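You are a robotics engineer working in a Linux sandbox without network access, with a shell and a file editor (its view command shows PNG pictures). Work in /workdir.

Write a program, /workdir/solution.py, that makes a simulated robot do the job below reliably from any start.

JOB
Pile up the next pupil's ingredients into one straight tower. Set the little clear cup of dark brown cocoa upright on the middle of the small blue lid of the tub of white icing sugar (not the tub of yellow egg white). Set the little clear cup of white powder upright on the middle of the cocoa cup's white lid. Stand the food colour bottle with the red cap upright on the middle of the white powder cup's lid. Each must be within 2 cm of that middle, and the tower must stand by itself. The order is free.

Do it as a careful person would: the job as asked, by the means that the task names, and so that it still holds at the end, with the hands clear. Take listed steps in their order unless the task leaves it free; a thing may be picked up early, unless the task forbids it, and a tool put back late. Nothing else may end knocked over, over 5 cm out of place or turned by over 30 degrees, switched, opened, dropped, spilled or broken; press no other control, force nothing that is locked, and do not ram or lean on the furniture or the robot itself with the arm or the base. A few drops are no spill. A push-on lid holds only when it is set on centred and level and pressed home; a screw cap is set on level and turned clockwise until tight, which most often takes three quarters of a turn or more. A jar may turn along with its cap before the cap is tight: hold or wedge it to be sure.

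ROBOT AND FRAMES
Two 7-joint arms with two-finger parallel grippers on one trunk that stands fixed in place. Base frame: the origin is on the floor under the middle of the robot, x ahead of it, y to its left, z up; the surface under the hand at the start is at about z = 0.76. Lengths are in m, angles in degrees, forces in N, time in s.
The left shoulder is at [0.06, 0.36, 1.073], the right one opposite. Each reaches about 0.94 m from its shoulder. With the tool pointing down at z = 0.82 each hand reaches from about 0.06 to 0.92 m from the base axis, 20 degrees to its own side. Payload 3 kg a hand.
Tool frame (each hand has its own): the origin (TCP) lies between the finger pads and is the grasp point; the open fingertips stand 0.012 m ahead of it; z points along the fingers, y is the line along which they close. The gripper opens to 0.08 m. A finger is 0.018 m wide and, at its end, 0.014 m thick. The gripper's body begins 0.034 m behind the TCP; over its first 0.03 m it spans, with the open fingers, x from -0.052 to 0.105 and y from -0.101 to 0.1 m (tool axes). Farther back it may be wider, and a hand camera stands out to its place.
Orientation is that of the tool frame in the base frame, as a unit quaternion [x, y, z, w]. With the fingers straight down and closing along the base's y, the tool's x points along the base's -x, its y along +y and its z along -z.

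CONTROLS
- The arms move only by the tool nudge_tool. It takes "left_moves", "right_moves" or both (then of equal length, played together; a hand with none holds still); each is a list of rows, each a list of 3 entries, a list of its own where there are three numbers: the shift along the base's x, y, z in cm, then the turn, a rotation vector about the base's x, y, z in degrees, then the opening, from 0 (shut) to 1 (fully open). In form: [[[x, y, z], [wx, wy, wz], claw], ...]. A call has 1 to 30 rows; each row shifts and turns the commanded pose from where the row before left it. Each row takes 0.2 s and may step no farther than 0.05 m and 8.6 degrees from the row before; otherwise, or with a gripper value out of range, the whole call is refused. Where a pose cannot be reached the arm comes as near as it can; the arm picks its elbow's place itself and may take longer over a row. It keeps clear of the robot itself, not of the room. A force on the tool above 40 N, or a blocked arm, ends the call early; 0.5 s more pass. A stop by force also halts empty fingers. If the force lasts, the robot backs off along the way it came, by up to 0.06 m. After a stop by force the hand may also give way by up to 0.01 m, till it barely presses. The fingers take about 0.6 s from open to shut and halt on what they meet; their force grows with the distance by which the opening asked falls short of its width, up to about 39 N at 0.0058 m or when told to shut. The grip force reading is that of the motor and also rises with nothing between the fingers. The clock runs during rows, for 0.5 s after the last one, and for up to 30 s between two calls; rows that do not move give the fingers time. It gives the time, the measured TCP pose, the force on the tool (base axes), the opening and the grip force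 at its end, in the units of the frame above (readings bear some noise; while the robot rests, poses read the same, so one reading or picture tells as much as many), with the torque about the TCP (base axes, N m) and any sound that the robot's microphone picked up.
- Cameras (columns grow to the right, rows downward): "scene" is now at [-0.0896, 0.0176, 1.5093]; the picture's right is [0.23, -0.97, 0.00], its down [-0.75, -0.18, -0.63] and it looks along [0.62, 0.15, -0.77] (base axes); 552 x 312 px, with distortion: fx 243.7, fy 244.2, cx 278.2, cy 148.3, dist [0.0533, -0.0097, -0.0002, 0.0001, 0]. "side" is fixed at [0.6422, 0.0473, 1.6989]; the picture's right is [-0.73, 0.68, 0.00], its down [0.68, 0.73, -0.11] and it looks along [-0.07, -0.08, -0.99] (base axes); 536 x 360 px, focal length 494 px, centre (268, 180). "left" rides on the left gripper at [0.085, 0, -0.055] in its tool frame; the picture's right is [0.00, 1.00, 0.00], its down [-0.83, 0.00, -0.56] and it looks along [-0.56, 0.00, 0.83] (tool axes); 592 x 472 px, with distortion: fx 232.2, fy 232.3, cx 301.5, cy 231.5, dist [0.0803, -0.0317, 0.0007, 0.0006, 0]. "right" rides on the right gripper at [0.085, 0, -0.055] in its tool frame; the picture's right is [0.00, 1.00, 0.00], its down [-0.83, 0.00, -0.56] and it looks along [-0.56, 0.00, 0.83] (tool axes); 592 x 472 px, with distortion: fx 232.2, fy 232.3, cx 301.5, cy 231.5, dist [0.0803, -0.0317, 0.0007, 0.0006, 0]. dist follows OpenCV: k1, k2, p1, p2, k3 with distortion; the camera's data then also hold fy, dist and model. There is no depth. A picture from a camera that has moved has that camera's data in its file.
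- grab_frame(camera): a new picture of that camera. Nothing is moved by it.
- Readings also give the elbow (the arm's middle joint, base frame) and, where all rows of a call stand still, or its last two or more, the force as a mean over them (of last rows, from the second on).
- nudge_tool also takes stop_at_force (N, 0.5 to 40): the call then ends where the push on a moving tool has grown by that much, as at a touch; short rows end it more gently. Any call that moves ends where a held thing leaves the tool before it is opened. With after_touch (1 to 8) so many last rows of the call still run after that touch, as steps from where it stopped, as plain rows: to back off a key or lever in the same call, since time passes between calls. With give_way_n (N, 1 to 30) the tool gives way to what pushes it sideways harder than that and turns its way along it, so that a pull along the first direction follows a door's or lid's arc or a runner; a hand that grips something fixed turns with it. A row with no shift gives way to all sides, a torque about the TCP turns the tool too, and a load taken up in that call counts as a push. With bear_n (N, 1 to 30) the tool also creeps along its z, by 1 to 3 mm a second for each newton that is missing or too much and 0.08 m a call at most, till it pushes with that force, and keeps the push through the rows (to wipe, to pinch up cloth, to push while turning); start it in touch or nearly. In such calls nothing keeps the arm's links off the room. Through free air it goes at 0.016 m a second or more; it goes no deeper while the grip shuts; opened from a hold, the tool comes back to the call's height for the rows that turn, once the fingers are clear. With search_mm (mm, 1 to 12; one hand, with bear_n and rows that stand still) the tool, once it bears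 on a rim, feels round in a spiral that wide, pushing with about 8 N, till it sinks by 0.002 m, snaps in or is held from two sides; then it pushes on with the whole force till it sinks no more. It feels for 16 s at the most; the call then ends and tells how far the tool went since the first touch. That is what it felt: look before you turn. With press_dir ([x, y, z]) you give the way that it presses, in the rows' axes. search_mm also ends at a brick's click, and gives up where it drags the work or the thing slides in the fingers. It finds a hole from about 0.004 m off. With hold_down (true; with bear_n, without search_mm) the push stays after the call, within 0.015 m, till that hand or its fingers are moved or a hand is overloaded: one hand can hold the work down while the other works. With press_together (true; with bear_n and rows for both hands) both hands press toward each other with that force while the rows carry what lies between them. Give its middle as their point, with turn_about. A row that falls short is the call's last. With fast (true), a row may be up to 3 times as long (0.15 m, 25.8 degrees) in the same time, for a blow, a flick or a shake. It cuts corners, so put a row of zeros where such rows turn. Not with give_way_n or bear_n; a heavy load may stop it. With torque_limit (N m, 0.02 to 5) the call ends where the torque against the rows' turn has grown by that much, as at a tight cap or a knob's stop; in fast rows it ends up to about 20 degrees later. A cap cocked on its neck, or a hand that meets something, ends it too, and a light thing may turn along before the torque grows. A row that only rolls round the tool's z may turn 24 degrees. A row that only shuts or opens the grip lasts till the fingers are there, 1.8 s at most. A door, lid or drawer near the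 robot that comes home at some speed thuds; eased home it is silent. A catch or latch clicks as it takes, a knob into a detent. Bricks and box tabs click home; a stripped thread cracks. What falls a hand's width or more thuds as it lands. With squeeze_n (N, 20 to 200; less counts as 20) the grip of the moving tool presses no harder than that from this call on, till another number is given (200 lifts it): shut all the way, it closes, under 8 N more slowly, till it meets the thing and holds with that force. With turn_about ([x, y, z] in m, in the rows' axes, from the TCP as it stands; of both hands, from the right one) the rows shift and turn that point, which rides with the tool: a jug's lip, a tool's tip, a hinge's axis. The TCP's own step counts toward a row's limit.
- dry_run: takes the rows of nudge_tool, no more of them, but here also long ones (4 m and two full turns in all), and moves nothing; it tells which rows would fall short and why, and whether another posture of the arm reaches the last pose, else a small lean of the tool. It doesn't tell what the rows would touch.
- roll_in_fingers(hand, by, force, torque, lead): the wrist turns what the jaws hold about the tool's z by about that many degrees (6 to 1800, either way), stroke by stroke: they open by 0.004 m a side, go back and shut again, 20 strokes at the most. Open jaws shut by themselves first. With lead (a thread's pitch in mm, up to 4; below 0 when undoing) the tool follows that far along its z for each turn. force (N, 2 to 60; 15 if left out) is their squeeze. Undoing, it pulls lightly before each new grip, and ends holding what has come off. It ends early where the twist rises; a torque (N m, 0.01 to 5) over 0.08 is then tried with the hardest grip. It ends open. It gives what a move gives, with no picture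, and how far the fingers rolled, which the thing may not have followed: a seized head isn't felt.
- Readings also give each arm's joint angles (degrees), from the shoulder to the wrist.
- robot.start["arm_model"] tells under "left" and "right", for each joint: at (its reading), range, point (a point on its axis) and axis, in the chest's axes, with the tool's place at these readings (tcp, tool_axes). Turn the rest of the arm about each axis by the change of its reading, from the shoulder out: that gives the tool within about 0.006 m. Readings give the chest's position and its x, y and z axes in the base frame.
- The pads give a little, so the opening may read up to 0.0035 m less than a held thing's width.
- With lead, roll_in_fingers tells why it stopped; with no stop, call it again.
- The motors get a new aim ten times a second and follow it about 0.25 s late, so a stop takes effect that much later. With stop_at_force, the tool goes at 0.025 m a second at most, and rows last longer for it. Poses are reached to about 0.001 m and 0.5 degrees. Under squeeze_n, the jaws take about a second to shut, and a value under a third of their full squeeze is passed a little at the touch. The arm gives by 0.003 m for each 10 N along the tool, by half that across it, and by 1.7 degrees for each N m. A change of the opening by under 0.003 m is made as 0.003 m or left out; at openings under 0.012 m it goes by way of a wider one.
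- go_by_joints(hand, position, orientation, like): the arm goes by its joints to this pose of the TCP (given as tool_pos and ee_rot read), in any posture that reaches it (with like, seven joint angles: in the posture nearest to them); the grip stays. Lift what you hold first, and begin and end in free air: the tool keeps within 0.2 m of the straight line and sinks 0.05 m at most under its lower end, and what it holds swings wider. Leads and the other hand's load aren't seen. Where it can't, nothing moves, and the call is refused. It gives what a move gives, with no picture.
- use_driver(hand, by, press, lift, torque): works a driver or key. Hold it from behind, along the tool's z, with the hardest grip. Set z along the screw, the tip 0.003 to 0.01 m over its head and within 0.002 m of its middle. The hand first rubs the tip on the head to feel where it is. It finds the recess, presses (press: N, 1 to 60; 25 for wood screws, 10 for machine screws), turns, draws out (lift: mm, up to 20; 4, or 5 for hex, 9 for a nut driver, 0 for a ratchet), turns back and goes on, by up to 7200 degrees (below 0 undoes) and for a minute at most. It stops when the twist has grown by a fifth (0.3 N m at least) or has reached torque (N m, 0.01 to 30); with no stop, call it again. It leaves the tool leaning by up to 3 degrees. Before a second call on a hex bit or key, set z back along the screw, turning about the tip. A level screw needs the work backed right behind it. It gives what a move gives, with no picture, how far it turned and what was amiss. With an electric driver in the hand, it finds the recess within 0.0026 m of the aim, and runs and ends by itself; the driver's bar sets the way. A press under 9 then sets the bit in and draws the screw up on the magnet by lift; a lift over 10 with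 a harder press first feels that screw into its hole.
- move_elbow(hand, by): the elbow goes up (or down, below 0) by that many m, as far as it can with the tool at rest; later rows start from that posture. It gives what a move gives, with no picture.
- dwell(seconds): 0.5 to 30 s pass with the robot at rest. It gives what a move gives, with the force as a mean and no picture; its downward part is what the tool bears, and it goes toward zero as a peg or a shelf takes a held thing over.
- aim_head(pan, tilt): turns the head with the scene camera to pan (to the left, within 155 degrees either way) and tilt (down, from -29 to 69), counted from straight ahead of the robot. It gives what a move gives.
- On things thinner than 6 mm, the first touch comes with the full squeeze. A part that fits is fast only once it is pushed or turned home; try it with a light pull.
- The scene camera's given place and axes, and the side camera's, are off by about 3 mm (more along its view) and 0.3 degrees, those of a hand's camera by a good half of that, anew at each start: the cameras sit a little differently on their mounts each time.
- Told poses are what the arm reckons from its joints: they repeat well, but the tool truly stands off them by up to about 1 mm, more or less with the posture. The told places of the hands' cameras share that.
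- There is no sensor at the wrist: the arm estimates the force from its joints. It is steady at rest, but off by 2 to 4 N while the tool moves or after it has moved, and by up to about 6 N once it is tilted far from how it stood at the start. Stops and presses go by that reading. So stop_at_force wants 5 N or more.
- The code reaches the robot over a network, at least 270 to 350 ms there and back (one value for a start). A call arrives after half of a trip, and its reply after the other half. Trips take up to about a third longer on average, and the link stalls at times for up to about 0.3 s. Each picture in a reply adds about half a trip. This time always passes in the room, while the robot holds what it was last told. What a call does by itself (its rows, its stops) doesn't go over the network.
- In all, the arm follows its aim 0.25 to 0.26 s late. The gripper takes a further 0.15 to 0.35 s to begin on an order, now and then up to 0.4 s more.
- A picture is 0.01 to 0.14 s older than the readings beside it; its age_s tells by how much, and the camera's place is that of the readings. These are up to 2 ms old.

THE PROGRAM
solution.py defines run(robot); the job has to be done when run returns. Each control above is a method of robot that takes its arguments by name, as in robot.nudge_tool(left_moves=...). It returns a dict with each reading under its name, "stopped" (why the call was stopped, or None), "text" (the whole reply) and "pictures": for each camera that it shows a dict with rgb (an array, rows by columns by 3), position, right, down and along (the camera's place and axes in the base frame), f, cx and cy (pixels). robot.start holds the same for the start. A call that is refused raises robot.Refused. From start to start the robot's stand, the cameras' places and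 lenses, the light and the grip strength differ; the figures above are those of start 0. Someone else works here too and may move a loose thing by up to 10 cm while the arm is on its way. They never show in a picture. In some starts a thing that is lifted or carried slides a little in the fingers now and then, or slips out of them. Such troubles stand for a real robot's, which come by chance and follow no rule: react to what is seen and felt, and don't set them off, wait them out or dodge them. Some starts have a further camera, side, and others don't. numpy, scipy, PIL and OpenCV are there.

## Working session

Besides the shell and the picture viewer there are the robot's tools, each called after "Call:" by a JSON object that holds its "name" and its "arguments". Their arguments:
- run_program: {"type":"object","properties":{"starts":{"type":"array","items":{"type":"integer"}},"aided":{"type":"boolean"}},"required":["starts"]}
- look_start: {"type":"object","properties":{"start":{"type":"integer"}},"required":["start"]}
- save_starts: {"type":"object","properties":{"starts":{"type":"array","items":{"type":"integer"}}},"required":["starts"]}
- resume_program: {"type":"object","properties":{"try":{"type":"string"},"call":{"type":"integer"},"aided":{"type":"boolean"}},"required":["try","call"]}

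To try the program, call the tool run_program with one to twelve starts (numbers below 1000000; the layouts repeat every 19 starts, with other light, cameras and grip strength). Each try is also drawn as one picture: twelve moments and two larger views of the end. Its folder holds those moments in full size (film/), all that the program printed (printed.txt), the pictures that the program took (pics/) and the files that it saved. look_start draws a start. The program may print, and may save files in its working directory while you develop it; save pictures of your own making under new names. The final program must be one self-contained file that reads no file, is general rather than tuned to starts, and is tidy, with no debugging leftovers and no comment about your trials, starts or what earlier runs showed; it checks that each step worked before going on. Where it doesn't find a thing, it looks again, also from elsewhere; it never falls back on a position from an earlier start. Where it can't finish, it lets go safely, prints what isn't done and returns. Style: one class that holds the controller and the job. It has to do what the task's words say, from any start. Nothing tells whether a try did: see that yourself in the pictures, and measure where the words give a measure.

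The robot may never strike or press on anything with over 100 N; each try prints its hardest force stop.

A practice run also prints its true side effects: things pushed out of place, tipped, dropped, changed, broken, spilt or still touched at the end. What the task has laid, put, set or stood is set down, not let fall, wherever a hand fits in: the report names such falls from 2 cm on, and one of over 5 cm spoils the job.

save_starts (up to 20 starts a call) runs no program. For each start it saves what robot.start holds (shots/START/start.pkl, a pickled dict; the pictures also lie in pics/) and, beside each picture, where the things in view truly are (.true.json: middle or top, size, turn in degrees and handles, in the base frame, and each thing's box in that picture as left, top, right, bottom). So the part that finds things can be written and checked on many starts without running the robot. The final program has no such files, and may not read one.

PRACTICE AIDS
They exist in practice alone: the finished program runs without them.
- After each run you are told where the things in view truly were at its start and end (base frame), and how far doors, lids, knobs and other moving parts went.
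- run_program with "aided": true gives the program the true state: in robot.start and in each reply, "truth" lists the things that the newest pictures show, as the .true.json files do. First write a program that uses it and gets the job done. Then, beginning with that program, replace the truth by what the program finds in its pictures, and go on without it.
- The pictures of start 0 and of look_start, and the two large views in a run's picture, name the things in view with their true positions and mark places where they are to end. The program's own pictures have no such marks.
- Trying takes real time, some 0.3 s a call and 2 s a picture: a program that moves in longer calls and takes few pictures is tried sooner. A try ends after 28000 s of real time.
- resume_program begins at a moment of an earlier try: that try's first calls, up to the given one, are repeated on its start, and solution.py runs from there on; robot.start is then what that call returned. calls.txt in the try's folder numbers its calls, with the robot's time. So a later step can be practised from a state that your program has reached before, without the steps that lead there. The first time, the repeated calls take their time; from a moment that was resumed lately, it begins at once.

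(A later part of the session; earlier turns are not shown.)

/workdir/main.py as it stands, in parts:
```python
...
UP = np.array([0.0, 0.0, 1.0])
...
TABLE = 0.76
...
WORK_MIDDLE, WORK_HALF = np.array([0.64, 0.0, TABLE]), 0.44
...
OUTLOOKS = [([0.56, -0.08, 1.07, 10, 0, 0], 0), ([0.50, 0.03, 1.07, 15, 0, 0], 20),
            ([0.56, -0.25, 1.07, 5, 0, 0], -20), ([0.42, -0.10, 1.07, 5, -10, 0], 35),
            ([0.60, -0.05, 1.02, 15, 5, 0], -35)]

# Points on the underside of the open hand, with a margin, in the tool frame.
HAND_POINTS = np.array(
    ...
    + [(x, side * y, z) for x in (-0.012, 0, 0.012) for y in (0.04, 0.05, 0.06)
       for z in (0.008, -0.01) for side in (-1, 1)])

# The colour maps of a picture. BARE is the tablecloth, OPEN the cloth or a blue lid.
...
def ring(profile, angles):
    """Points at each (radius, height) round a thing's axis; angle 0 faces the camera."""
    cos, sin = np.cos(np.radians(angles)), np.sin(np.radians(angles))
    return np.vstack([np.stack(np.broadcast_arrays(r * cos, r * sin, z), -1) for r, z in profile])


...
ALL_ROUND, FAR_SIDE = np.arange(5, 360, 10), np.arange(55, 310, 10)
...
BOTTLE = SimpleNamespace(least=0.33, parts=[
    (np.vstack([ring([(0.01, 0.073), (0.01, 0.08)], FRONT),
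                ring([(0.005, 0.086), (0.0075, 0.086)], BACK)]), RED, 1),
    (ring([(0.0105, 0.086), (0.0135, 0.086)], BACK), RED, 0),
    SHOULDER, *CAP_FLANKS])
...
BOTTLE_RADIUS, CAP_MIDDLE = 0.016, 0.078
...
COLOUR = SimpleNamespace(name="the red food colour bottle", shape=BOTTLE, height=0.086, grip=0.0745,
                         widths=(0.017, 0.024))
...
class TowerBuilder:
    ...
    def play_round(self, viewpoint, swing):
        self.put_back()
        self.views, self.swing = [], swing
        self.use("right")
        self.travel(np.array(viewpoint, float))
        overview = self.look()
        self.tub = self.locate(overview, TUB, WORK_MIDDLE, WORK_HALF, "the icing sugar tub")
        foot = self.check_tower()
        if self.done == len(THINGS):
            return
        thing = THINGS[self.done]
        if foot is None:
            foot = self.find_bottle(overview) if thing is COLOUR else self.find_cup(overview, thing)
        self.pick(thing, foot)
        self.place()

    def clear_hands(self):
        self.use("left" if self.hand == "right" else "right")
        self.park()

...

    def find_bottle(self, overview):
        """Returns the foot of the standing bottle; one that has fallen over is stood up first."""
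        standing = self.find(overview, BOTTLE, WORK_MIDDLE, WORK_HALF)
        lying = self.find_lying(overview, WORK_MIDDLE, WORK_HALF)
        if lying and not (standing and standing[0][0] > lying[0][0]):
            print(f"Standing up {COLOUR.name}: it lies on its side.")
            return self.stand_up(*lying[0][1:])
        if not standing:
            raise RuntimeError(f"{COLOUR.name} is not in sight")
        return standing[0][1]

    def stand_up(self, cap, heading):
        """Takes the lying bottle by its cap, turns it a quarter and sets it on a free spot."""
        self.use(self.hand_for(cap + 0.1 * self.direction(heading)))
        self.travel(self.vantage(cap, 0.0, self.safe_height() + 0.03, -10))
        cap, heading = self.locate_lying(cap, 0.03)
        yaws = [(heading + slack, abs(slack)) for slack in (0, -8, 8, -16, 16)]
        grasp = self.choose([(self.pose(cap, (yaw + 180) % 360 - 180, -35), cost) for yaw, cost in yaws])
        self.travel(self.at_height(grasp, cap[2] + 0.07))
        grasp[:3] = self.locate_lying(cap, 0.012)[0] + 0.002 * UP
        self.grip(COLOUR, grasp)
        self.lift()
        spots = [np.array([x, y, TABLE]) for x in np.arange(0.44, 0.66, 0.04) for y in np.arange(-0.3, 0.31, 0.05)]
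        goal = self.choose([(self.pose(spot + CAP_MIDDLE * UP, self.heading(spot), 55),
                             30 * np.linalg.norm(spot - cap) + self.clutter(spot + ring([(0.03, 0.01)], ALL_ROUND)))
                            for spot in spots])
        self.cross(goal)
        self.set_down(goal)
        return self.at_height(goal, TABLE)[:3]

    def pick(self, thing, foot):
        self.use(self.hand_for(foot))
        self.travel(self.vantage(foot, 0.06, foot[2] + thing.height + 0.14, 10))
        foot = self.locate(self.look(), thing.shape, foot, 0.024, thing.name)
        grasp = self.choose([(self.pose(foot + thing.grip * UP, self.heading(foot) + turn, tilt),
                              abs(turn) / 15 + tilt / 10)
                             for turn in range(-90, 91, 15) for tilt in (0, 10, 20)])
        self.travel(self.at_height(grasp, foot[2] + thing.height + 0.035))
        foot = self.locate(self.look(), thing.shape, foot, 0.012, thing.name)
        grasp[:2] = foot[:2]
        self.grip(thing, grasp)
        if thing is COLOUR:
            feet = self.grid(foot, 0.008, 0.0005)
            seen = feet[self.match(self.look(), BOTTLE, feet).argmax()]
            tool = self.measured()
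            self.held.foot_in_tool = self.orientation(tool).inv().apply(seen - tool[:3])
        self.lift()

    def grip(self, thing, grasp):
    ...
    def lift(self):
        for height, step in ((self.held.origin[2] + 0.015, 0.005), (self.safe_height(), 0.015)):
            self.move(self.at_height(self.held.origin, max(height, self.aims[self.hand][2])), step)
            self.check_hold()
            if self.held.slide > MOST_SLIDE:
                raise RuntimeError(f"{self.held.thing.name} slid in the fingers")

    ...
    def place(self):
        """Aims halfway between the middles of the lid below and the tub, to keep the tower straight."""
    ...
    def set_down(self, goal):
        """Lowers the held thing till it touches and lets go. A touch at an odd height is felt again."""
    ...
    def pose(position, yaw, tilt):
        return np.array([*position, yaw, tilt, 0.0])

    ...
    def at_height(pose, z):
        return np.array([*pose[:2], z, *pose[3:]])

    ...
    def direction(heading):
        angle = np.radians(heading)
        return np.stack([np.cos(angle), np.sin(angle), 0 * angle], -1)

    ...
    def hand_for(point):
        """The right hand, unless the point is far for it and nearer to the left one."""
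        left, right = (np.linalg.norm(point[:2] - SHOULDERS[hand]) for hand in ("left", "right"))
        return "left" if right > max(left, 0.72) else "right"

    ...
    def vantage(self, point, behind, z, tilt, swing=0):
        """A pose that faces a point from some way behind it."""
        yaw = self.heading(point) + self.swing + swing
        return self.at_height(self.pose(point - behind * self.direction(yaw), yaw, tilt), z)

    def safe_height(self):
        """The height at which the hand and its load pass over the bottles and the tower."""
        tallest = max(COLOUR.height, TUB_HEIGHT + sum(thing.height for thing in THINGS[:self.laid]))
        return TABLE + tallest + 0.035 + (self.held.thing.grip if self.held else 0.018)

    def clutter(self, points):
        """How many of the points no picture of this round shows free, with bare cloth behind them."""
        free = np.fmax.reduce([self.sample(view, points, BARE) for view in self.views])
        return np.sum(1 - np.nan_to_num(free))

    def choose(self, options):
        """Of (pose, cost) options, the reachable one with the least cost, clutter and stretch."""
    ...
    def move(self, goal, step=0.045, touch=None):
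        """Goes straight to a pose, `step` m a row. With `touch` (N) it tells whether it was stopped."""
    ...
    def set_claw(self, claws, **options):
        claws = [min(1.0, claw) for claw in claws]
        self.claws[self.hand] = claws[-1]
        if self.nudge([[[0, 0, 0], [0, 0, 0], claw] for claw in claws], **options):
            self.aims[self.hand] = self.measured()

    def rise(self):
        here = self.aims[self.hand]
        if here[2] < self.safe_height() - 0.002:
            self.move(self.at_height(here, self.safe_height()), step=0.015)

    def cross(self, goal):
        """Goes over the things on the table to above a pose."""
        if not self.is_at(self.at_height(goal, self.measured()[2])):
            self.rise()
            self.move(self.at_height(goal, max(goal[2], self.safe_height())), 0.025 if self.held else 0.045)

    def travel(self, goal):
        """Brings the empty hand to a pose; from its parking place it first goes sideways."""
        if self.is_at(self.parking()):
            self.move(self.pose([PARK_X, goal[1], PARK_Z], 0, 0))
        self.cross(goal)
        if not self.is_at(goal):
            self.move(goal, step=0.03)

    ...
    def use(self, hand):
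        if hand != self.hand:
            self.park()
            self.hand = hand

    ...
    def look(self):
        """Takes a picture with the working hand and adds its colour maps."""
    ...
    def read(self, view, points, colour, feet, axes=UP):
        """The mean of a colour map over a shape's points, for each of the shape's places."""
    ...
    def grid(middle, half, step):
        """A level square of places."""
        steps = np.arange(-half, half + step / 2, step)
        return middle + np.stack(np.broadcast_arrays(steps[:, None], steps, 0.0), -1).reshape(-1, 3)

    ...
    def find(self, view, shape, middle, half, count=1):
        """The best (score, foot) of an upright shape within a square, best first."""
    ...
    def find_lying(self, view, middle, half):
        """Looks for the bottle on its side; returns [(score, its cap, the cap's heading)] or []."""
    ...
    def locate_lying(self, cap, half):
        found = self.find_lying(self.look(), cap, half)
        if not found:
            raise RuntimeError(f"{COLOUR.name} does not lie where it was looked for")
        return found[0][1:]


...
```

```bash
cd /workdir && grep -rn -i -E "left the|slipped|slid in" runs/*/printed.txt runs/*/dev.log 2>/dev/null | cut -c1-230 | head -60; grep -c . runs/013*/printed.txt runs/014*/printed.txt; cat exp4.py | head -60
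```

```text
runs/002_start2/printed.txt:181:right [ 0.65  -0.12   0.842] -> [0.6502, -0.12, 0.8422] stopped in row 3 (right hand): the held thing left the tool; the commanded pose is now the measured one [0.5, -0.2, -1.8] 0.0269 0.0 [18.8, 33
runs/003_start2/printed.txt:62: lift [0.6502, -0.118, 0.8625] F [1.6, -0.4, 0.3] w 0.0113 g 0.0 t 208.0 stopped in row 3 (right hand): the held thing left the tool; the commanded pose is now the measured one [0.65, -0.118, 0.801] 
runs/004_start103/printed.txt:43:rise r 89.3 [0.6003, -0.1702, 0.9297] F [-0.6, 4.5, -0.8] w 0.009 0.1 rel [   1.   -4. -128.] tilt 0 foot 0.76 stopped in row 4 (right hand): the held thing left the tool; the comma
runs/004_start103/printed.txt:52:rise r 107.1 [0.6024, -0.1738, 0.9351] F [-0.6, 2.0, -1.9] w 0.0008 0.1 rel [  -0.   -4. -134.] tilt 0 foot 0.76 stopped in row 4 (right hand): the held thing left the tool; the comma
runs/016_start205/printed.txt:1:Setback: the red food colour bottle slipped out of the fingers
runs/016_start205/printed.txt:2:Setback: stopped in row 4 (right hand): the held thing left the tool; the commanded pose is now the measured one
runs/016_start209/printed.txt:1:Setback: the red food colour bottle slipped out of the fingers
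runs/016_start209/printed.txt:2:Setback: the red food colour bottle slid in the fingers
runs/017_start201/printed.txt:7:trouble stopped in row 5 (right hand): the held thing left the tool; the commanded pose is now the measured one
runs/017_start201/printed.txt:12:trouble stopped in row 11 (right hand): the held thing left the tool; the commanded pose is now the measured one
runs/016_start205/dev.log:112:[136.4] check_hold RAISED RuntimeError('the red food colour bottle slipped out of the fingers')
runs/016_start209/dev.log:112:[129.2] check_hold RAISED RuntimeError('the red food colour bottle slipped out of the fingers')
runs/013_start103/printed.txt:0
runs/013_start104/printed.txt:0
runs/013_start2/printed.txt:0
runs/014_start103/printed.txt:0
runs/014_start104/printed.txt:0
runs/014_start2/printed.txt:0


def run(robot):
    b = TowerBuilder(robot)
    rng = np.random.default_rng()
    def truth(name="red food colour bottle"):
        T = b.readings["truth"]
        T = T.get("things", T) if isinstance(T, dict) else T
        t = [x for x in T if x["name"] == name][0]
        return np.array(t["centre"]), t["tilt"]
    out = open("trials.txt", "w")
    def rep(tag):
        c, t = truth()
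        print(f"  {tag} t={b.readings['time']:.0f} z={b.measured()[2]-TABLE:.4f} grip_at={b.measured()[2]-c[2]+.0415:.4f} tilt={t} w={b.opening():.4f} g={b.readings['right_grasp_force']} {(b.readings['stopped'] or '')[:60]}", file=out, flush=True)
    def go(*a, **k):
        try: b.move(*a, **k)
        except RuntimeError: pass
    b.clear_hands(); b.use("right")
    b.travel(np.array(OUTLOOKS[0][0], float)); b.look()
    c0, _ = truth(); home = c0.copy()
    yaw = b.heading(c0) + 15
    b.travel(b.pose([*c0[:2], .88], yaw, 0)); b.look()
    for k in range(10):
        squeeze, grip = 20, .056
        c0, t0 = truth()
        if t0 > 20: break
        ydir = np.array([-np.sin(np.radians(yaw)), np.cos(np.radians(yaw)), 0])
        off = rng.uniform(-.0015, .0015, 2)
        g = b.pose([*(c0[:2] + off), TABLE + grip], yaw, 0)
        print("cycle", k, file=out)
        go(g, step=0.01, touch=8)
        b.set_claw([0.0], squeeze_n=squeeze); rep("grip")
        if k == 0: b.look()
        g[:2] = home[:2]
        go(b.at_height(g, g[2] + 0.015), step=0.005); rep("lift")
        go(b.at_height(g, g[2] + 0.15), step=0.015); rep("rise")
        if k == 0: b.look()
        if b.opening() > .015:
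            go(b.at_height(g, g[2] + 0.15) + [-.03, .15, 0, 0, 0, 0], step=0.025); rep("carry")
            go(b.at_height(g, g[2] + 0.15), step=0.025); rep("back")
            go(b.at_height(g, g[2] + 0.035), step=0.015)
            go(b.at_height(g, g[2] - 0.01), step=0.002, touch=5); rep("touch")
        c1, t1 = truth(); w1 = b.opening()
        claw = w1 / FULL_OPENING
        b.set_claw([claw + 0.02, claw + 0.02, claw + 0.06, claw + 0.1, claw + 0.14, claw + 0.18, claw + 0.24, claw + 0.3, claw + 0.4, claw + .5, claw + .6, 1])
        c3, t3 = truth()
        print("  released tilt", t3, "dy", round((c3 - c1) @ ydir, 4), file=out, flush=True)
```

```bash
cd /workdir && for d in 013_start103 013_start104 013_start2 014_start103 014_start104 014_start2; do echo == $d; awk '/cycle/{printf "\n"} /grip |lift|rise|carry|back|touch/{printf "%s %s %s %s | ",$1,$4,$5,$6} /stopped/{printf "STOP %s %s ",$10,$11} /released/{printf "%s",$0}' runs/$d/trials.txt | sed 's/grip_at=//g; s/tilt=/t/g; s/w=0.0/w/g' | cut -c1-230; echo; done; sed -n 104,135p runs/016_start205/dev.log | cut -c1-200
```

```text
== 013_start103

grip 0.0560 t1 w312 | lift 0.0562 t1 w312 | rise 0.0568 t1 w312 | carry 0.0568 t1 w312 | back 0.0564 t1 w312 | touch 0.0558 t1 w312 | STOP row 20   released tilt 0 dy 0.0
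grip 0.0568 t0 w312 | lift 0.0755 t0 w192 | STOP row 4 rise 0.0761 t1 w192 | carry 0.0763 t1 w192 | back 0.0759 t1 w192 | touch 0.0764 t1 w192 | STOP row 3   released tilt 0 dy -0.0003
grip 0.0548 t0 w305 | lift 0.0551 t0 w305 | rise 0.0557 t0 w305 | carry 0.0599 t0 w305 | back 0.0596 t0 w305 | touch 0.0592 t0 w305 | STOP row 18   released tilt 0 dy 0.0014
grip 0.0556 t0 w305 | lift 0.0558 t0 w305 | rise 0.0565 t0 w305 | carry 0.0565 t0 w305 | back 0.0565 t0 w305 | touch 0.0576 t0 w305 | STOP row 19   released tilt 0 dy 0.0
grip 0.0555 t1 w305 | lift 0.0559 t1 w305 | rise 0.1270 t0 w205 | STOP row 5 carry 0.2062 t0 w000 | back 0.2066 t0 w000 | touch 0.0994 t0 w000 | STOP row 3   released tilt 0 dy 0.0
grip 0.0549 t0 w305 | lift 0.0702 t2 w257 | rise 0.0760 t0 w192 | carry 0.0757 t1 w192 | back 0.0763 t1 w192 | touch 0.0759 t0 w192 | STOP row 10   released tilt 0 dy 0.0
grip 0.0553 t0 w305 | lift 0.0559 t0 w305 | rise 0.0555 t0 w305 | carry 0.0556 t0 w305 | back 0.0564 t0 w305 | touch 0.0554 t0 w305 | STOP row 20   released tilt 0 dy 0.0
grip 0.0556 t0 w305 | lift 0.0554 t0 w305 | rise 0.0587 t0 w305 | carry 0.0594 t0 w305 | back 0.0587 t0 w305 | touch 0.0588 t0 w305 | STOP row 18   released tilt 0 dy 0.0
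grip 0.0559 t0 w305 | lift 0.0751 t1 w192 | STOP row 4 rise 0.0754 t1 w192 | carry 0.0756 t1 w192 | back 0.0757 t1 w192 | touch 0.0755 t1 w192 | STOP row 8   released tilt 0 dy -0.0003
grip 0.0555 t0 w305 | lift 0.0564 t0 w305 | rise 0.0561 t0 w305 | carry 0.0563 t0 w305 | back 0.0563 t0 w305 | touch 0.0557 t0 w305 | STOP row 19   released tilt 0 dy 0.0

== 013_start104

grip 0.0562 t0 w308 | lift 0.0564 t0 w308 | rise 0.0568 t0 w308 | carry 0.0567 t0 w308 | back 0.0571 t0 w308 | touch 0.0563 t0 w308 | STOP row 19   released tilt 0 dy -0.0008
grip 0.0550 t0 w306 | lift 0.0552 t0 w306 | rise 0.2051 t90 w186 | STOP row 9 carry 0.2325 t90 w000 | back 0.2319 t90 w000 | touch 0.0706 t90 w000 |   released tilt 90 dy 0.0

== 013_start2

grip 0.0556 t0 w311 | lift 0.0565 t0 w311 | rise 0.0559 t0 w306 | carry 0.0567 t0 w306 | back 0.0565 t0 w306 | touch 0.0567 t0 w306 | STOP row 19   released tilt 0 dy 0.0
grip 0.0557 t0 w306 | lift 0.0708 t0 w242 | STOP row 4 rise 0.0762 t0 w192 | carry 0.0767 t0 w192 | back 0.0765 t0 w192 | touch 0.0760 t0 w192 | STOP row 10   released tilt 0 dy 0.0
grip 0.0564 t0 w306 | lift 0.0561 t0 w306 | rise 0.0564 t0 w306 | carry 0.0560 t0 w306 | back 0.0558 t0 w306 | touch 0.0594 t0 w304 | STOP row 18   released tilt 0 dy -0.0014
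grip 0.0554 t0 w306 | lift 0.0639 t0 w303 | rise 0.0642 t0 w303 | carry 0.0643 t0 w303 | back 0.0640 t0 w303 | touch 0.0636 t0 w303 | STOP row 15   released tilt 0 dy 0.0
grip 0.0556 t0 w306 | lift 0.0565 t0 w306 | rise 0.0565 t0 w306 | carry 0.0561 t0 w306 | back 0.0557 t0 w306 | touch 0.0557 t0 w306 | STOP row 19   released tilt 0 dy 0.0
grip 0.0556 t0 w306 | lift 0.0718 t0 w239 | STOP row 4 rise 0.0767 t1 w192 | carry 0.0769 t1 w192 | back 0.0769 t0 w192 | touch 0.0762 t1 w192 | STOP row 9   released tilt 0 dy 0.0
grip 0.0568 t0 w306 | lift 0.0565 t0 w306 | rise 0.0565 t0 w306 | carry 0.0597 t0 w306 | back 0.0600 t0 w304 | touch 0.0596 t0 w304 | STOP row 17   released tilt 0 dy 0.0
grip 0.0555 t0 w306 | lift 0.0561 t0 w306 | rise 0.0563 t0 w306 | carry 0.0554 t1 w306 | back 0.0562 t0 w306 | touch 0.0553 t0 w306 | STOP row 20   released tilt 0 dy 0.0
grip 0.0555 t0 w306 | lift 0.0706 t1 w309 | rise 0.0769 t0 w192 | STOP row 1 carry 0.0768 t1 w192 | back 0.0770 t1 w192 | touch 0.0761 t1 w192 | STOP row 9   released tilt 0 dy 0.0006
grip 0.0550 t0 w306 | lift 0.0559 t0 w306 | rise 0.0556 t0 w306 | carry 0.0639 t0 w303 | back 0.0631 t0 w303 | touch 0.0629 t0 w303 | STOP row 17   released tilt 0 dy 0.0012

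== 014_start103

grip 0.0762 t0 w190 | lift 0.0769 t0 w190 | rise 0.1499 t0 w127 | STOP row 5   released tilt 0 dy 0.0
grip 0.0753 t0 w192 | lift 0.0758 t0 w192 | rise 0.0760 t0 w192 | carry 0.0762 t0 w192 | back 0.0762 t0 w192 | touch 0.0756 t0 w192 | STOP row 12   released tilt 0 dy 0.0
grip 0.0754 t0 w192 | lift 0.0763 t0 w192 | rise 0.0762 t0 w192 | carry 0.0764 t0 w192 | back 0.0766 t0 w192 | touch 0.0754 t0 w192 | STOP row 12   released tilt 0 dy 0.0
grip 0.0753 t0 w192 | lift 0.0758 t0 w192 | rise 0.0756 t0 w192 | carry 0.0759 t0 w192 | back 0.0758 t0 w192 | touch 0.0755 t0 w192 | STOP row 13   released tilt 0 dy 0.0
grip 0.0752 t0 w192 | lift 0.0760 t0 w192 | rise 0.0762 t0 w192 | carry 0.0754 t0 w192 | back 0.0755 t0 w192 | touch 0.0755 t0 w192 | STOP row 4   released tilt 0 dy 0.0
grip 0.0769 t0 w192 | lift 0.0763 t0 w192 | rise 0.0766 t0 w192 | carry 0.0765 t0 w192 | back 0.0759 t0 w192 | touch 0.0758 t0 w192 | STOP row 13   released tilt 0 dy 0.0
grip 0.0765 t0 w192 | lift 0.0758 t0 w192 | rise 0.0757 t0 w192 | carry 0.0766 t0 w192 | back 0.0764 t0 w192 | touch 0.0756 t0 w192 | STOP row 13   released tilt 0 dy 0.0
grip 0.0754 t0 w192 | lift 0.0759 t0 w192 | rise 0.0763 t1 w192 | carry 0.0763 t1 w192 | back 0.0758 t1 w192 | touch 0.0754 t0 w192 | STOP row 13   released tilt 0 dy 0.0006
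grip 0.0764 t0 w192 | lift 0.0755 t0 w192 | rise 0.0764 t0 w192 | carry 0.0759 t0 w192 | back 0.0763 t0 w192 | touch 0.0755 t0 w192 | STOP row 12   released tilt 0 dy 0.0006
grip 0.0754 t0 w192 | lift 0.0757 t0 w192 | rise 0.0758 t0 w192 | carry 0.0756 t0 w192 | back 0.0760 t0 w192 | touch 0.0755 t0 w192 | STOP row 12   released tilt 0 dy -0.0003
grip 0.0766 t0 w192 | lift 0.0759 t0 w192 | rise 0.0764 t0 w192 | carry 0.0766 t0 w192 | back 0.0762 t0 w192 | touch 0.0757 t0 w192 | STOP row 12   released tilt 0 dy 0.0006
grip 0.0753 t0 w192 | lift 0.0755 t0 w192 | rise 0.0764 t1 w192 | carry 0.0755 t1 w192 | back 0.0755 t1 w192 | touch 0.0756 t1 w192 | STOP row 13   released tilt 0 dy 0.0006

== 014_start104

grip 0.0768 t0 w192 | lift 0.0768 t0 w192 | rise 0.0764 t0 w192 | carry 0.0765 t0 w192 | back 0.0766 t1 w192 | touch 0.0760 t1 w192 | STOP row 13   released tilt 0 dy 0.0007
grip 0.0758 t0 w192 | lift 0.0760 t1 w192 | rise 0.0766 t1 w192 | carry 0.0759 t0 w192 | back 0.0763 t0 w192 | touch 0.0757 t0 w192 | STOP row 12   released tilt 0 dy 0.0
grip 0.0757 t0 w192 | lift 0.0757 t0 w192 | rise 0.0765 t0 w192 | carry 0.0759 t0 w192 | back 0.0764 t0 w192 | touch 0.0757 t0 w192 | STOP row 13   released tilt 0 dy 0.0
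grip 0.0752 t0 w194 | lift 0.0754 t0 w194 | rise 0.0764 t0 w194 | carry 0.0757 t0 w194 | back 0.0761 t0 w194 | touch 0.0755 t0 w194 | STOP row 13   released tilt 0 dy -0.0008
grip 0.0756 t0 w192 | lift 0.0758 t0 w194 | rise 0.0762 t0 w192 | carry 0.0758 t0 w192 | back 0.0763 t0 w192 | touch 0.0757 t0 w192 | STOP row 12   released tilt 0 dy 0.0
grip 0.0756 t0 w194 | lift 0.0764 t0 w194 | rise 0.0762 t0 w194 | carry 0.0761 t0 w194 | back 0.0763 t0 w192 | touch 0.0756 t0 w192 | STOP row 13   released tilt 0 dy -0.0001
grip 0.0754 t1 w194 | lift 0.0759 t0 w194 | rise 0.0757 t0 w194 | carry 0.0757 t0 w194 | back 0.0764 t0 w194 | touch 0.0754 t0 w194 | STOP row 12   released tilt 0 dy -0.0008
grip 0.0763 t0 w194 | lift 0.0756 t0 w194 | rise 0.0753 t0 w194 | carry 0.0763 t0 w194 | back 0.0757 t0 w194 | touch 0.0755 t0 w194 | STOP row 13   released tilt 0 dy 0.0007
grip 0.0762 t0 w194 | lift 0.0754 t0 w194 | rise 0.0762 t0 w194 | carry 0.0754 t0 w194 | back 0.0755 t0 w192 | touch 0.0754 t0 w194 | STOP row 12   released tilt 0 dy 0.0
grip 0.0756 t0 w192 | lift 0.0836 t1 w190 | rise 0.0846 t0 w190 | carry 0.0841 t0 w190 | back 0.0841 t0 w190 | touch 0.0838 t0 w190 | STOP row 8   released tilt 0 dy -0.0043
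grip 0.0765 t0 w192 | lift 0.0764 t0 w192 | rise 0.0767 t0 w192 | carry 0.0760 t0 w192 | back 0.0765 t0 w192 | touch 0.0759 t0 w192 | STOP row 13   released tilt 0 dy 0.0
grip 0.0755 t0 w194 | lift 0.0756 t0 w194 | rise 0.0755 t0 w194 | carry 0.0753 t0 w194 | back 0.0756 t0 w194 | touch 0.0753 t0 w194 | STOP row 12   released tilt 0 dy 0.0

== 014_start2

grip 0.0762 t0 w190 | lift 0.0771 t0 w190 | rise 0.0770 t0 w190 | carry 0.0767 t0 w190 | back 0.0764 t0 w190 | touch 0.0761 t0 w190 | STOP row 13   released tilt 0 dy 0.0
grip 0.0767 t0 w192 | lift 0.0760 t0 w192 | rise 0.0765 t0 w192 | carry 0.0769 t0 w192 | back 0.0767 t0 w192 | touch 0.0758 t0 w192 | STOP row 13   released tilt 0 dy 0.0
grip 0.0768 t0 w192 | lift 0.0764 t0 w192 | rise 0.0762 t1 w192 | carry 0.0763 t1 w192 | back 0.0770 t1 w192 | touch 0.0758 t0 w192 | STOP row 13   released tilt 0 dy 0.0
grip 0.0767 t0 w192 | lift 0.0760 t0 w192 | rise 0.0765 t0 w192 | carry 0.0762 t0 w192 | back 0.0765 t0 w192 | touch 0.0758 t0 w192 | STOP row 11   released tilt 0 dy -0.0008
grip 0.0769 t0 w192 | lift 0.0763 t0 w192 | rise 0.0769 t0 w192 | carry 0.0762 t0 w192 | back 0.0760 t0 w192 | touch 0.0759 t0 w192 | STOP row 13   released tilt 0 dy 0.0006
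grip 0.0768 t0 w192 | lift 0.0762 t0 w192 | rise 0.0757 t0 w192 | carry 0.0761 t0 w192 | back 0.0756 t0 w192 | touch 0.0758 t0 w192 | STOP row 12   released tilt 0 dy 0.0
grip 0.0768 t0 w192 | lift 0.0765 t0 w192 | rise 0.0768 t1 w192 | carry 0.0767 t1 w192 | back 0.0763 t1 w192 | touch 0.0760 t1 w192 | STOP row 13   released tilt 0 dy 0.0
grip 0.0769 t0 w192 | lift 0.0770 t0 w192 | rise 0.0762 t0 w192 | carry 0.0763 t0 w192 | back 0.0764 t0 w192 | touch 0.0760 t0 w192 | STOP row 13   released tilt 0 dy 0.0006
grip 0.0769 t0 w192 | lift 0.0761 t0 w192 | rise 0.0762 t0 w192 | carry 0.0763 t0 w192 | back 0.0765 t0 w192 | touch 0.0761 t0 w192 | STOP row 12   released tilt 0 dy 0.0006
grip 0.0765 t0 w192 | lift 0.0876 t1 w189 | rise 0.1724 t0 w040 | STOP row 7   released tilt 0 dy 0.0
grip 0.0772 t0 w192 | lift 0.0770 t0 w192 | rise 0.0765 t0 w192 | carry 0.0771 t0 w192 | back 0.0767 t0 w192 | touch 0.0762 t0 w192 | STOP row 12   released tilt 0 dy 0.0
grip 0.0765 t0 w192 | lift 0.0757 t0 w192 | rise 0.1453 t0 w153 | STOP row 5 carry 0.2251 t0 w000 | back 0.2259 t0 w000 | touch 0.1000 t0 w000 | STOP row 3   released tilt 0 dy 0.0

[125.1] nudge (0.00s) right n=2 {} -> [ 0.6005 -0.118   0.8806 38.8988 -0.2924 -0.1398] w 0.0800 g 0.1 F [-1.4, 0.6, 0.9] 
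[125.1] look (0.06s) pic 15 right at [ 0.6005 -0.118   0.8806 38.8988 -0.2924 -0.1398]
[125.1] find (0.00s) BOTTLE near [ 0.6013 -0.1187  0.76  ] 0.012: 0.84 [ 0.6003 -0.1184  0.76  ]
[126.8] nudge (0.00s) right n=1 {} -> [ 0.6006 -0.1181  0.8809 38.899  -0.1462 -0.0699] w 0.0800 g 0.0 F [-1.7, 0.5, 0.4] 
[129.5] nudge (0.00s) right n=8 {'stop_at_force': 8} -> [ 0.5998 -0.1181  0.8341 38.899  -0.1462 -0.0699] w 0.0800 g 0.0 F [-1.1, 1.0, 0.2] 
[134.1] nudge (0.00s) right n=1 {'squeeze_n': 20} -> [ 0.6002 -0.118   0.8359 38.899  -0.1462 -0.0699] w 0.0192 g 17.8 F [-2.8, 0.0, 3.2] 
[134.1] look (0.06s) pic 16 right at [ 0.6002 -0.118   0.8359 38.899  -0.1462 -0.0699]
[136.4] nudge (0.00s) right n=4 {} -> [ 0.5999 -0.1181  0.849  38.899  -0.1462 -0.0699] w 0.0198 g 0.1 F [-2.0, -0.7, -3.4] 
[136.4] check_hold RAISED RuntimeError('the red food colour bottle slipped out of the fingers')
[139.2] nudge (0.00s) right n=5 {} -> [ 0.6    -0.1181  0.8491 38.899  -0.1462 -0.0699] w 0.0360 g 0.0 F [-2.1, -0.5, -3.6] 
[140.3] nudge (0.00s) right n=1 {} -> [ 0.5998 -0.1179  0.8522 38.899  -0.1462 -0.0699] w 0.0360 g 0.0 F [-1.3, -0.4, -3.6] 
[141.8] nudge (0.00s) right n=1 {} -> [ 0.5999 -0.1178  0.8523 38.899  -0.1462 -0.0699] w 0.0800 g 0.0 F [-1.2, -0.4, -3.7] 
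[143.8] nudge (0.00s) right n=6 {} -> [ 0.5996 -0.1178  0.9322 38.899  -0.1462 -0.0699] w 0.0800 g 0.1 F [-0.9, 1.0, -2.8] 
[145.9] nudge (0.00s) right n=6 {} -> [ 0.5     0.03    1.0696 14.9319 -0.0298 -0.2271] w 0.0800 g 0.0 F [0.9, -0.4, -2.1] 
[145.9] look (0.06s) pic 17 right at [ 0.5     0.03    1.0696 14.9319 -0.0298 -0.2271]
[145.9] find (0.04s) TUB near [0.64 0.   0.76] 0.44: 0.71 [0.5706 0.0503 0.76  ]
[148.9] nudge (0.00s) right n=7 {} -> [ 0.5933  0.0893  0.9324 58.7758 -5.2914 -0.0472] w 0.0800 g 0.1 F [1.0, 1.2, -1.3] 
[148.9] look (0.06s) pic 18 right at [ 0.5933  0.0893  0.9324 58.7758 -5.2914 -0.0472]
[148.9] find (0.00s) TUB near [0.5706 0.0503 0.76  ] 0.03: 0.67 [0.5699 0.0512 0.76  ]
[148.9] find (0.01s) CUP near [0.5699 0.0512 0.819 ] 0.036: 
[148.9] find (0.01s) CUP near [0.5692 0.0518 0.849 ] 0.036: 0.93 [0.5699 0.0528 0.849 ]
[148.9] check_tower (0.09s) done 2 laid 2 offsets [ 0.      0.     -0.0007  0.0006  0.      0.0016  0.      0.    ]
[148.9] find (0.05s) BOTTLE near [0.64 0.   0.76] 0.44: 0.75 [ 0.6013 -0.1183  0.76  ]
[148.9] find_lying (0.16s) 
[151.8] nudge (0.00s) right n=6 {} -> [ 0.5571 -0.161   0.986  43.8294  9.9097  0.3435] w 0.0800 g 0.1 F [-0.8, 2.1, -0.7] 
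[151.8] look (0.06s) pic 19 right at [ 0.5571 -0.161   0.986  43.8294  9.9097  0.3435]
[151.8] find (0.00s) BOTTLE near [ 0.6013 -0.1183  0.76  ] 0.024: 0.70 [ 0.5996 -0.1166  0.76  ]
[151.8] choose (0.01s) [ 0.5996 -0.1166  0.8345 24.2789  0.      0.    ]
[154.4] nudge (0.00s) right n=4 {} -> [ 0.5988 -0.1168  0.9312 24.2372 -0.1601 -0.2   ] w 0.0800 g 0.2 F [0.1, 0.2, 0.0] 
[155.8] nudge (0.00s) right n=2 {} -> [ 0.5988 -0.1164  0.8812 24.3736 -0.0484 -0.2241] w 0.0800 g 0.0 F [-0.1, 0.6, 0.0] 
[155.8] look (0.06s) pic 20 right at [ 0.5988 -0.1164  0.8812 24.3736 -0.0484 -0.2241]
[155.8] find (0.00s) BOTTLE near [ 0.5996 -0.1166  0.76  ] 0.012: 0.90 [ 0.6003 -0.1172  0.76  ]
```

```bash
cd /workdir && python - <<'E'
s=open('main.py').read()
def rep(a,b):
    global s
    assert s.count(a)==1,a
    s=s.replace(a,b)
rep('''        self.pick(thing, foot)
        self.place()
''','''        if foot is not None:
            self.pick(thing, foot)
            self.place()
''')
old=s[s.index('    def find_bottle('):s.index('    def pick(')]
new='''    def find_bottle(self, overview):
        """Returns the foot of the standing bottle, or None if it had to be raised off its side."""
        standing = self.find(overview, BOTTLE, WORK_MIDDLE, WORK_HALF)
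        lying = self.find_lying(overview, WORK_MIDDLE, WORK_HALF)
        if lying and not (standing and standing[0][0] > lying[0][0]):
            print(f"Picking up {COLOUR.name}: it lies on its side.")
            self.raise_bottle(*lying[0][1:])
            return None
        if not standing:
            raise RuntimeError(f"{COLOUR.name} is not in sight")
        return standing[0][1]

    def raise_bottle(self, cap, heading):
        """Takes the lying bottle by its cap, turns it a quarter and stands it on a free spot.

        Where the hand has no room to lean over the cap, it only lays the bottle on that spot.
        """
        self.use(self.hand_for(cap + 0.1 * self.direction(heading)))
        self.travel(self.vantage(cap, 0.0, self.safe_height() + 0.03, -10))
        cap, heading = self.locate_lying(cap, 0.03)
        grasp = self.choose([(self.pose(cap, (heading + turn + 180) % 360 - 180, tilt), abs(turn) + cost)
                             for turn in (0, -8, 8, -16, 16) for tilt, cost in ((-35, 0), (15, 10))])
        self.travel(self.at_height(grasp, cap[2] + 0.07))
        grasp[:3] = self.locate_lying(cap, 0.012)[0] + 0.002 * UP
        self.grip(COLOUR, grasp)
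        self.lift()
        height, tilt = (TABLE + CAP_MIDDLE, grasp[4] + 90) if grasp[4] < 0 else (grasp[2], grasp[4])
        spots = self.grid(np.array([0.54, -0.12, TABLE]), 0.12, 0.04)
        room = ring([(0.03, 0.01), (0.07, 0.01)], ALL_ROUND)
        goal = self.choose([(self.pose([*spot[:2], height], self.heading(spot), tilt),
                             30 * np.linalg.norm(spot - cap) + self.clutter(spot + room))
                            for spot in spots if np.linalg.norm(spot - self.tub) > 0.18])
        self.cross(goal)
        self.set_down(goal)

'''
rep(old,new)
rep('''# Points on the underside of the open hand, with a margin, in the tool frame.''','''# Points on the underside, the fingers and the front of the open hand, with a margin (tool frame).''')
rep('''       for z in (0.008, -0.01) for side in (-1, 1)])''','''       for z in (0.008, -0.01) for side in (-1, 1)]
    + [(-0.06, y, z) for y in np.arange(-0.05, 0.051, 0.0125) for z in np.arange(-0.16, -0.04, 0.02)])''')
open('main.py','w').write(s)
E
sed -n 1,12p runs/016_start204/calls.txt; grep -n "" runs/016_start204/calls.txt | sed -n 50,75p; grep -E "check_tower|look" runs/016_start204/dev.log | cut -c1-120
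```

```text
1 1.7 s nudge_tool
2 3.1 s nudge_tool
3 5.1 s nudge_tool
4 6.6 s nudge_tool
5 8.8 s nudge_tool
6 10.4 s nudge_tool
7 10.7 s grab_frame
8 13.3 s nudge_tool
9 13.7 s grab_frame
10 15.7 s nudge_tool
11 16.1 s grab_frame
12 18.5 s nudge_tool
50:50 79.5 s nudge_tool
51:51 82.1 s nudge_tool
52:52 83.7 s nudge_tool
53:53 86.3 s nudge_tool
54:54 86.6 s dry_run
55:55 89.5 s nudge_tool
56:56 89.8 s grab_frame
57:57 91.0 s nudge_tool
58:58 93.3 s nudge_tool
59:59 97.0 s nudge_tool
60:60 100.0 s nudge_tool
61:61 101.0 s nudge_tool
62:62 102.4 s nudge_tool
63:63 104.2 s nudge_tool
64:64 106.0 s nudge_tool
65:65 106.4 s grab_frame
66:66 108.7 s nudge_tool
67:67 109.0 s grab_frame
68:68 112.2 s nudge_tool
69:69 112.5 s grab_frame
70:70 113.1 s dry_run
71:71 114.5 s nudge_tool
72:72 115.7 s nudge_tool
73:73 116.1 s grab_frame
74:74 118.0 s nudge_tool
75:75 120.7 s nudge_tool
[10.4] look (0.08s) pic 1 right at [ 0.5607 -0.0806  1.0695 10.2125 -0.1141  0.0102]
[10.4] check_tower (0.00s) done 0 laid 0 offsets [0. 0. 0. 0. 0. 0. 0. 0.]
[13.3] look (0.07s) pic 2 right at [ 0.6804 -0.0565  0.8989 52.0412 10.0074  0.0953]
[15.7] look (0.10s) pic 3 right at [ 0.64   -0.1266  0.8992 21.7392 10.216   0.2593]
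[25.2] look (0.08s) pic 4 left at [  0.751    0.1249   0.9297 -18.6856   9.8269  -0.3609]
[28.9] look (0.08s) pic 5 left at [ 0.8014  0.1007  0.8257 -4.368  10.2253 -0.0697]
[42.6] look (0.07s) pic 6 left at [  0.6223   0.0498   0.8985 -28.6995   9.9922  -0.1684]
[66.3] look (0.08s) pic 7 right at [ 0.5595 -0.0802  1.0707  9.8702 -0.0945  0.2383]
[68.9] look (0.07s) pic 8 right at [ 0.6579  0.0763  0.903  36.3083 -5.296   0.4095]
[68.9] check_tower (0.09s) done 1 laid 1 offsets [0.     0.     0.001  0.0024 0.     0.     0.     0.    ]
[71.5] look (0.08s) pic 9 right at [ 0.7688 -0.0735  0.9305 22.215  10.1071  0.2389]
[75.2] look (0.08s) pic 10 right at [ 0.824  -0.0503  0.8263  7.3555 19.8423 -0.1226]
[89.5] look (0.06s) pic 11 right at [ 0.624   0.0518  0.9021 36.2664 19.8916 -0.3358]
[106.0] look (0.07s) pic 12 right at [ 0.5598 -0.0801  1.0698  9.8701 -0.1043  0.1241]
[108.7] look (0.06s) pic 13 right at [ 0.658   0.0759  0.9321 36.1378 -5.4707 -0.1438]
[108.7] check_tower (0.09s) done 2 laid 2 offsets [ 0.      0.      0.001   0.0024 -0.0016 -0.0005  0.      0.    ]
[112.2] look (0.06s) pic 14 right at [ 0.5981 -0.1444  0.9851 21.9701  9.7426  0.2133]
[115.7] look (0.06s) pic 15 right at [ 0.6538 -0.12    0.8799 36.9423 -0.3622  0.0002]
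[124.7] look (0.06s) pic 16 right at [ 0.6541 -0.1194  0.837  36.9786 -0.2538 -0.036 ]
[126.9] look (0.06s) pic 17 right at [ 0.6538 -0.1199  0.8494 36.9786 -0.2538 -0.036 ]
[130.2] look (0.06s) pic 18 right at [ 0.6537 -0.1201  0.9886 36.9786 -0.2538 -0.036 ]
[133.3] look (0.06s) pic 19 right at [ 0.6214  0.0488  0.9886 36.3625 -0.3624 -0.0016]
[153.1] look (0.06s) pic 20 right at [ 0.5592 -0.0811  1.0704  9.7556  0.2382  0.0947]
[155.4] look (0.06s) pic 21 right at [ 0.6051  0.0363  1.0185 36.0431 -4.6419  0.1841]
[155.4] check_tower (0.09s) done 3 laid 3 offsets [ 0.      0.      0.001   0.0024 -0.0016 -0.0005 -0.0003 -0.0015]
```

```bash
cd /workdir && cat > exp7.py <<'E'

def _prologue(b):
    b.clear_hands()
    rng = np.random.default_rng(int(abs(b.robot.start["right_tool_pos"][0] * 1e4)))
    b.use("right")
    b.travel(np.array(OUTLOOKS[0][0], float))
    ov = b.look()
    foot = b.find_bottle(ov)
    h = 100 + rng.uniform(-90, 90)
    d = b.direction(h)
    p = b.pose(foot + 0.087 * UP - 0.035 * d, (h + 90) % 180 - 90, 0)
    b.set_claw([0.0])
    b.travel(p)
    p[:3] += 0.05 * d
    b.move(p, step=0.008)
    b.rise()
    b.set_claw([1.0])
    print("toppled toward", round(h))
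E
cat main.py hook.py exp7.py > solution.py
```

```text
(no output)
```

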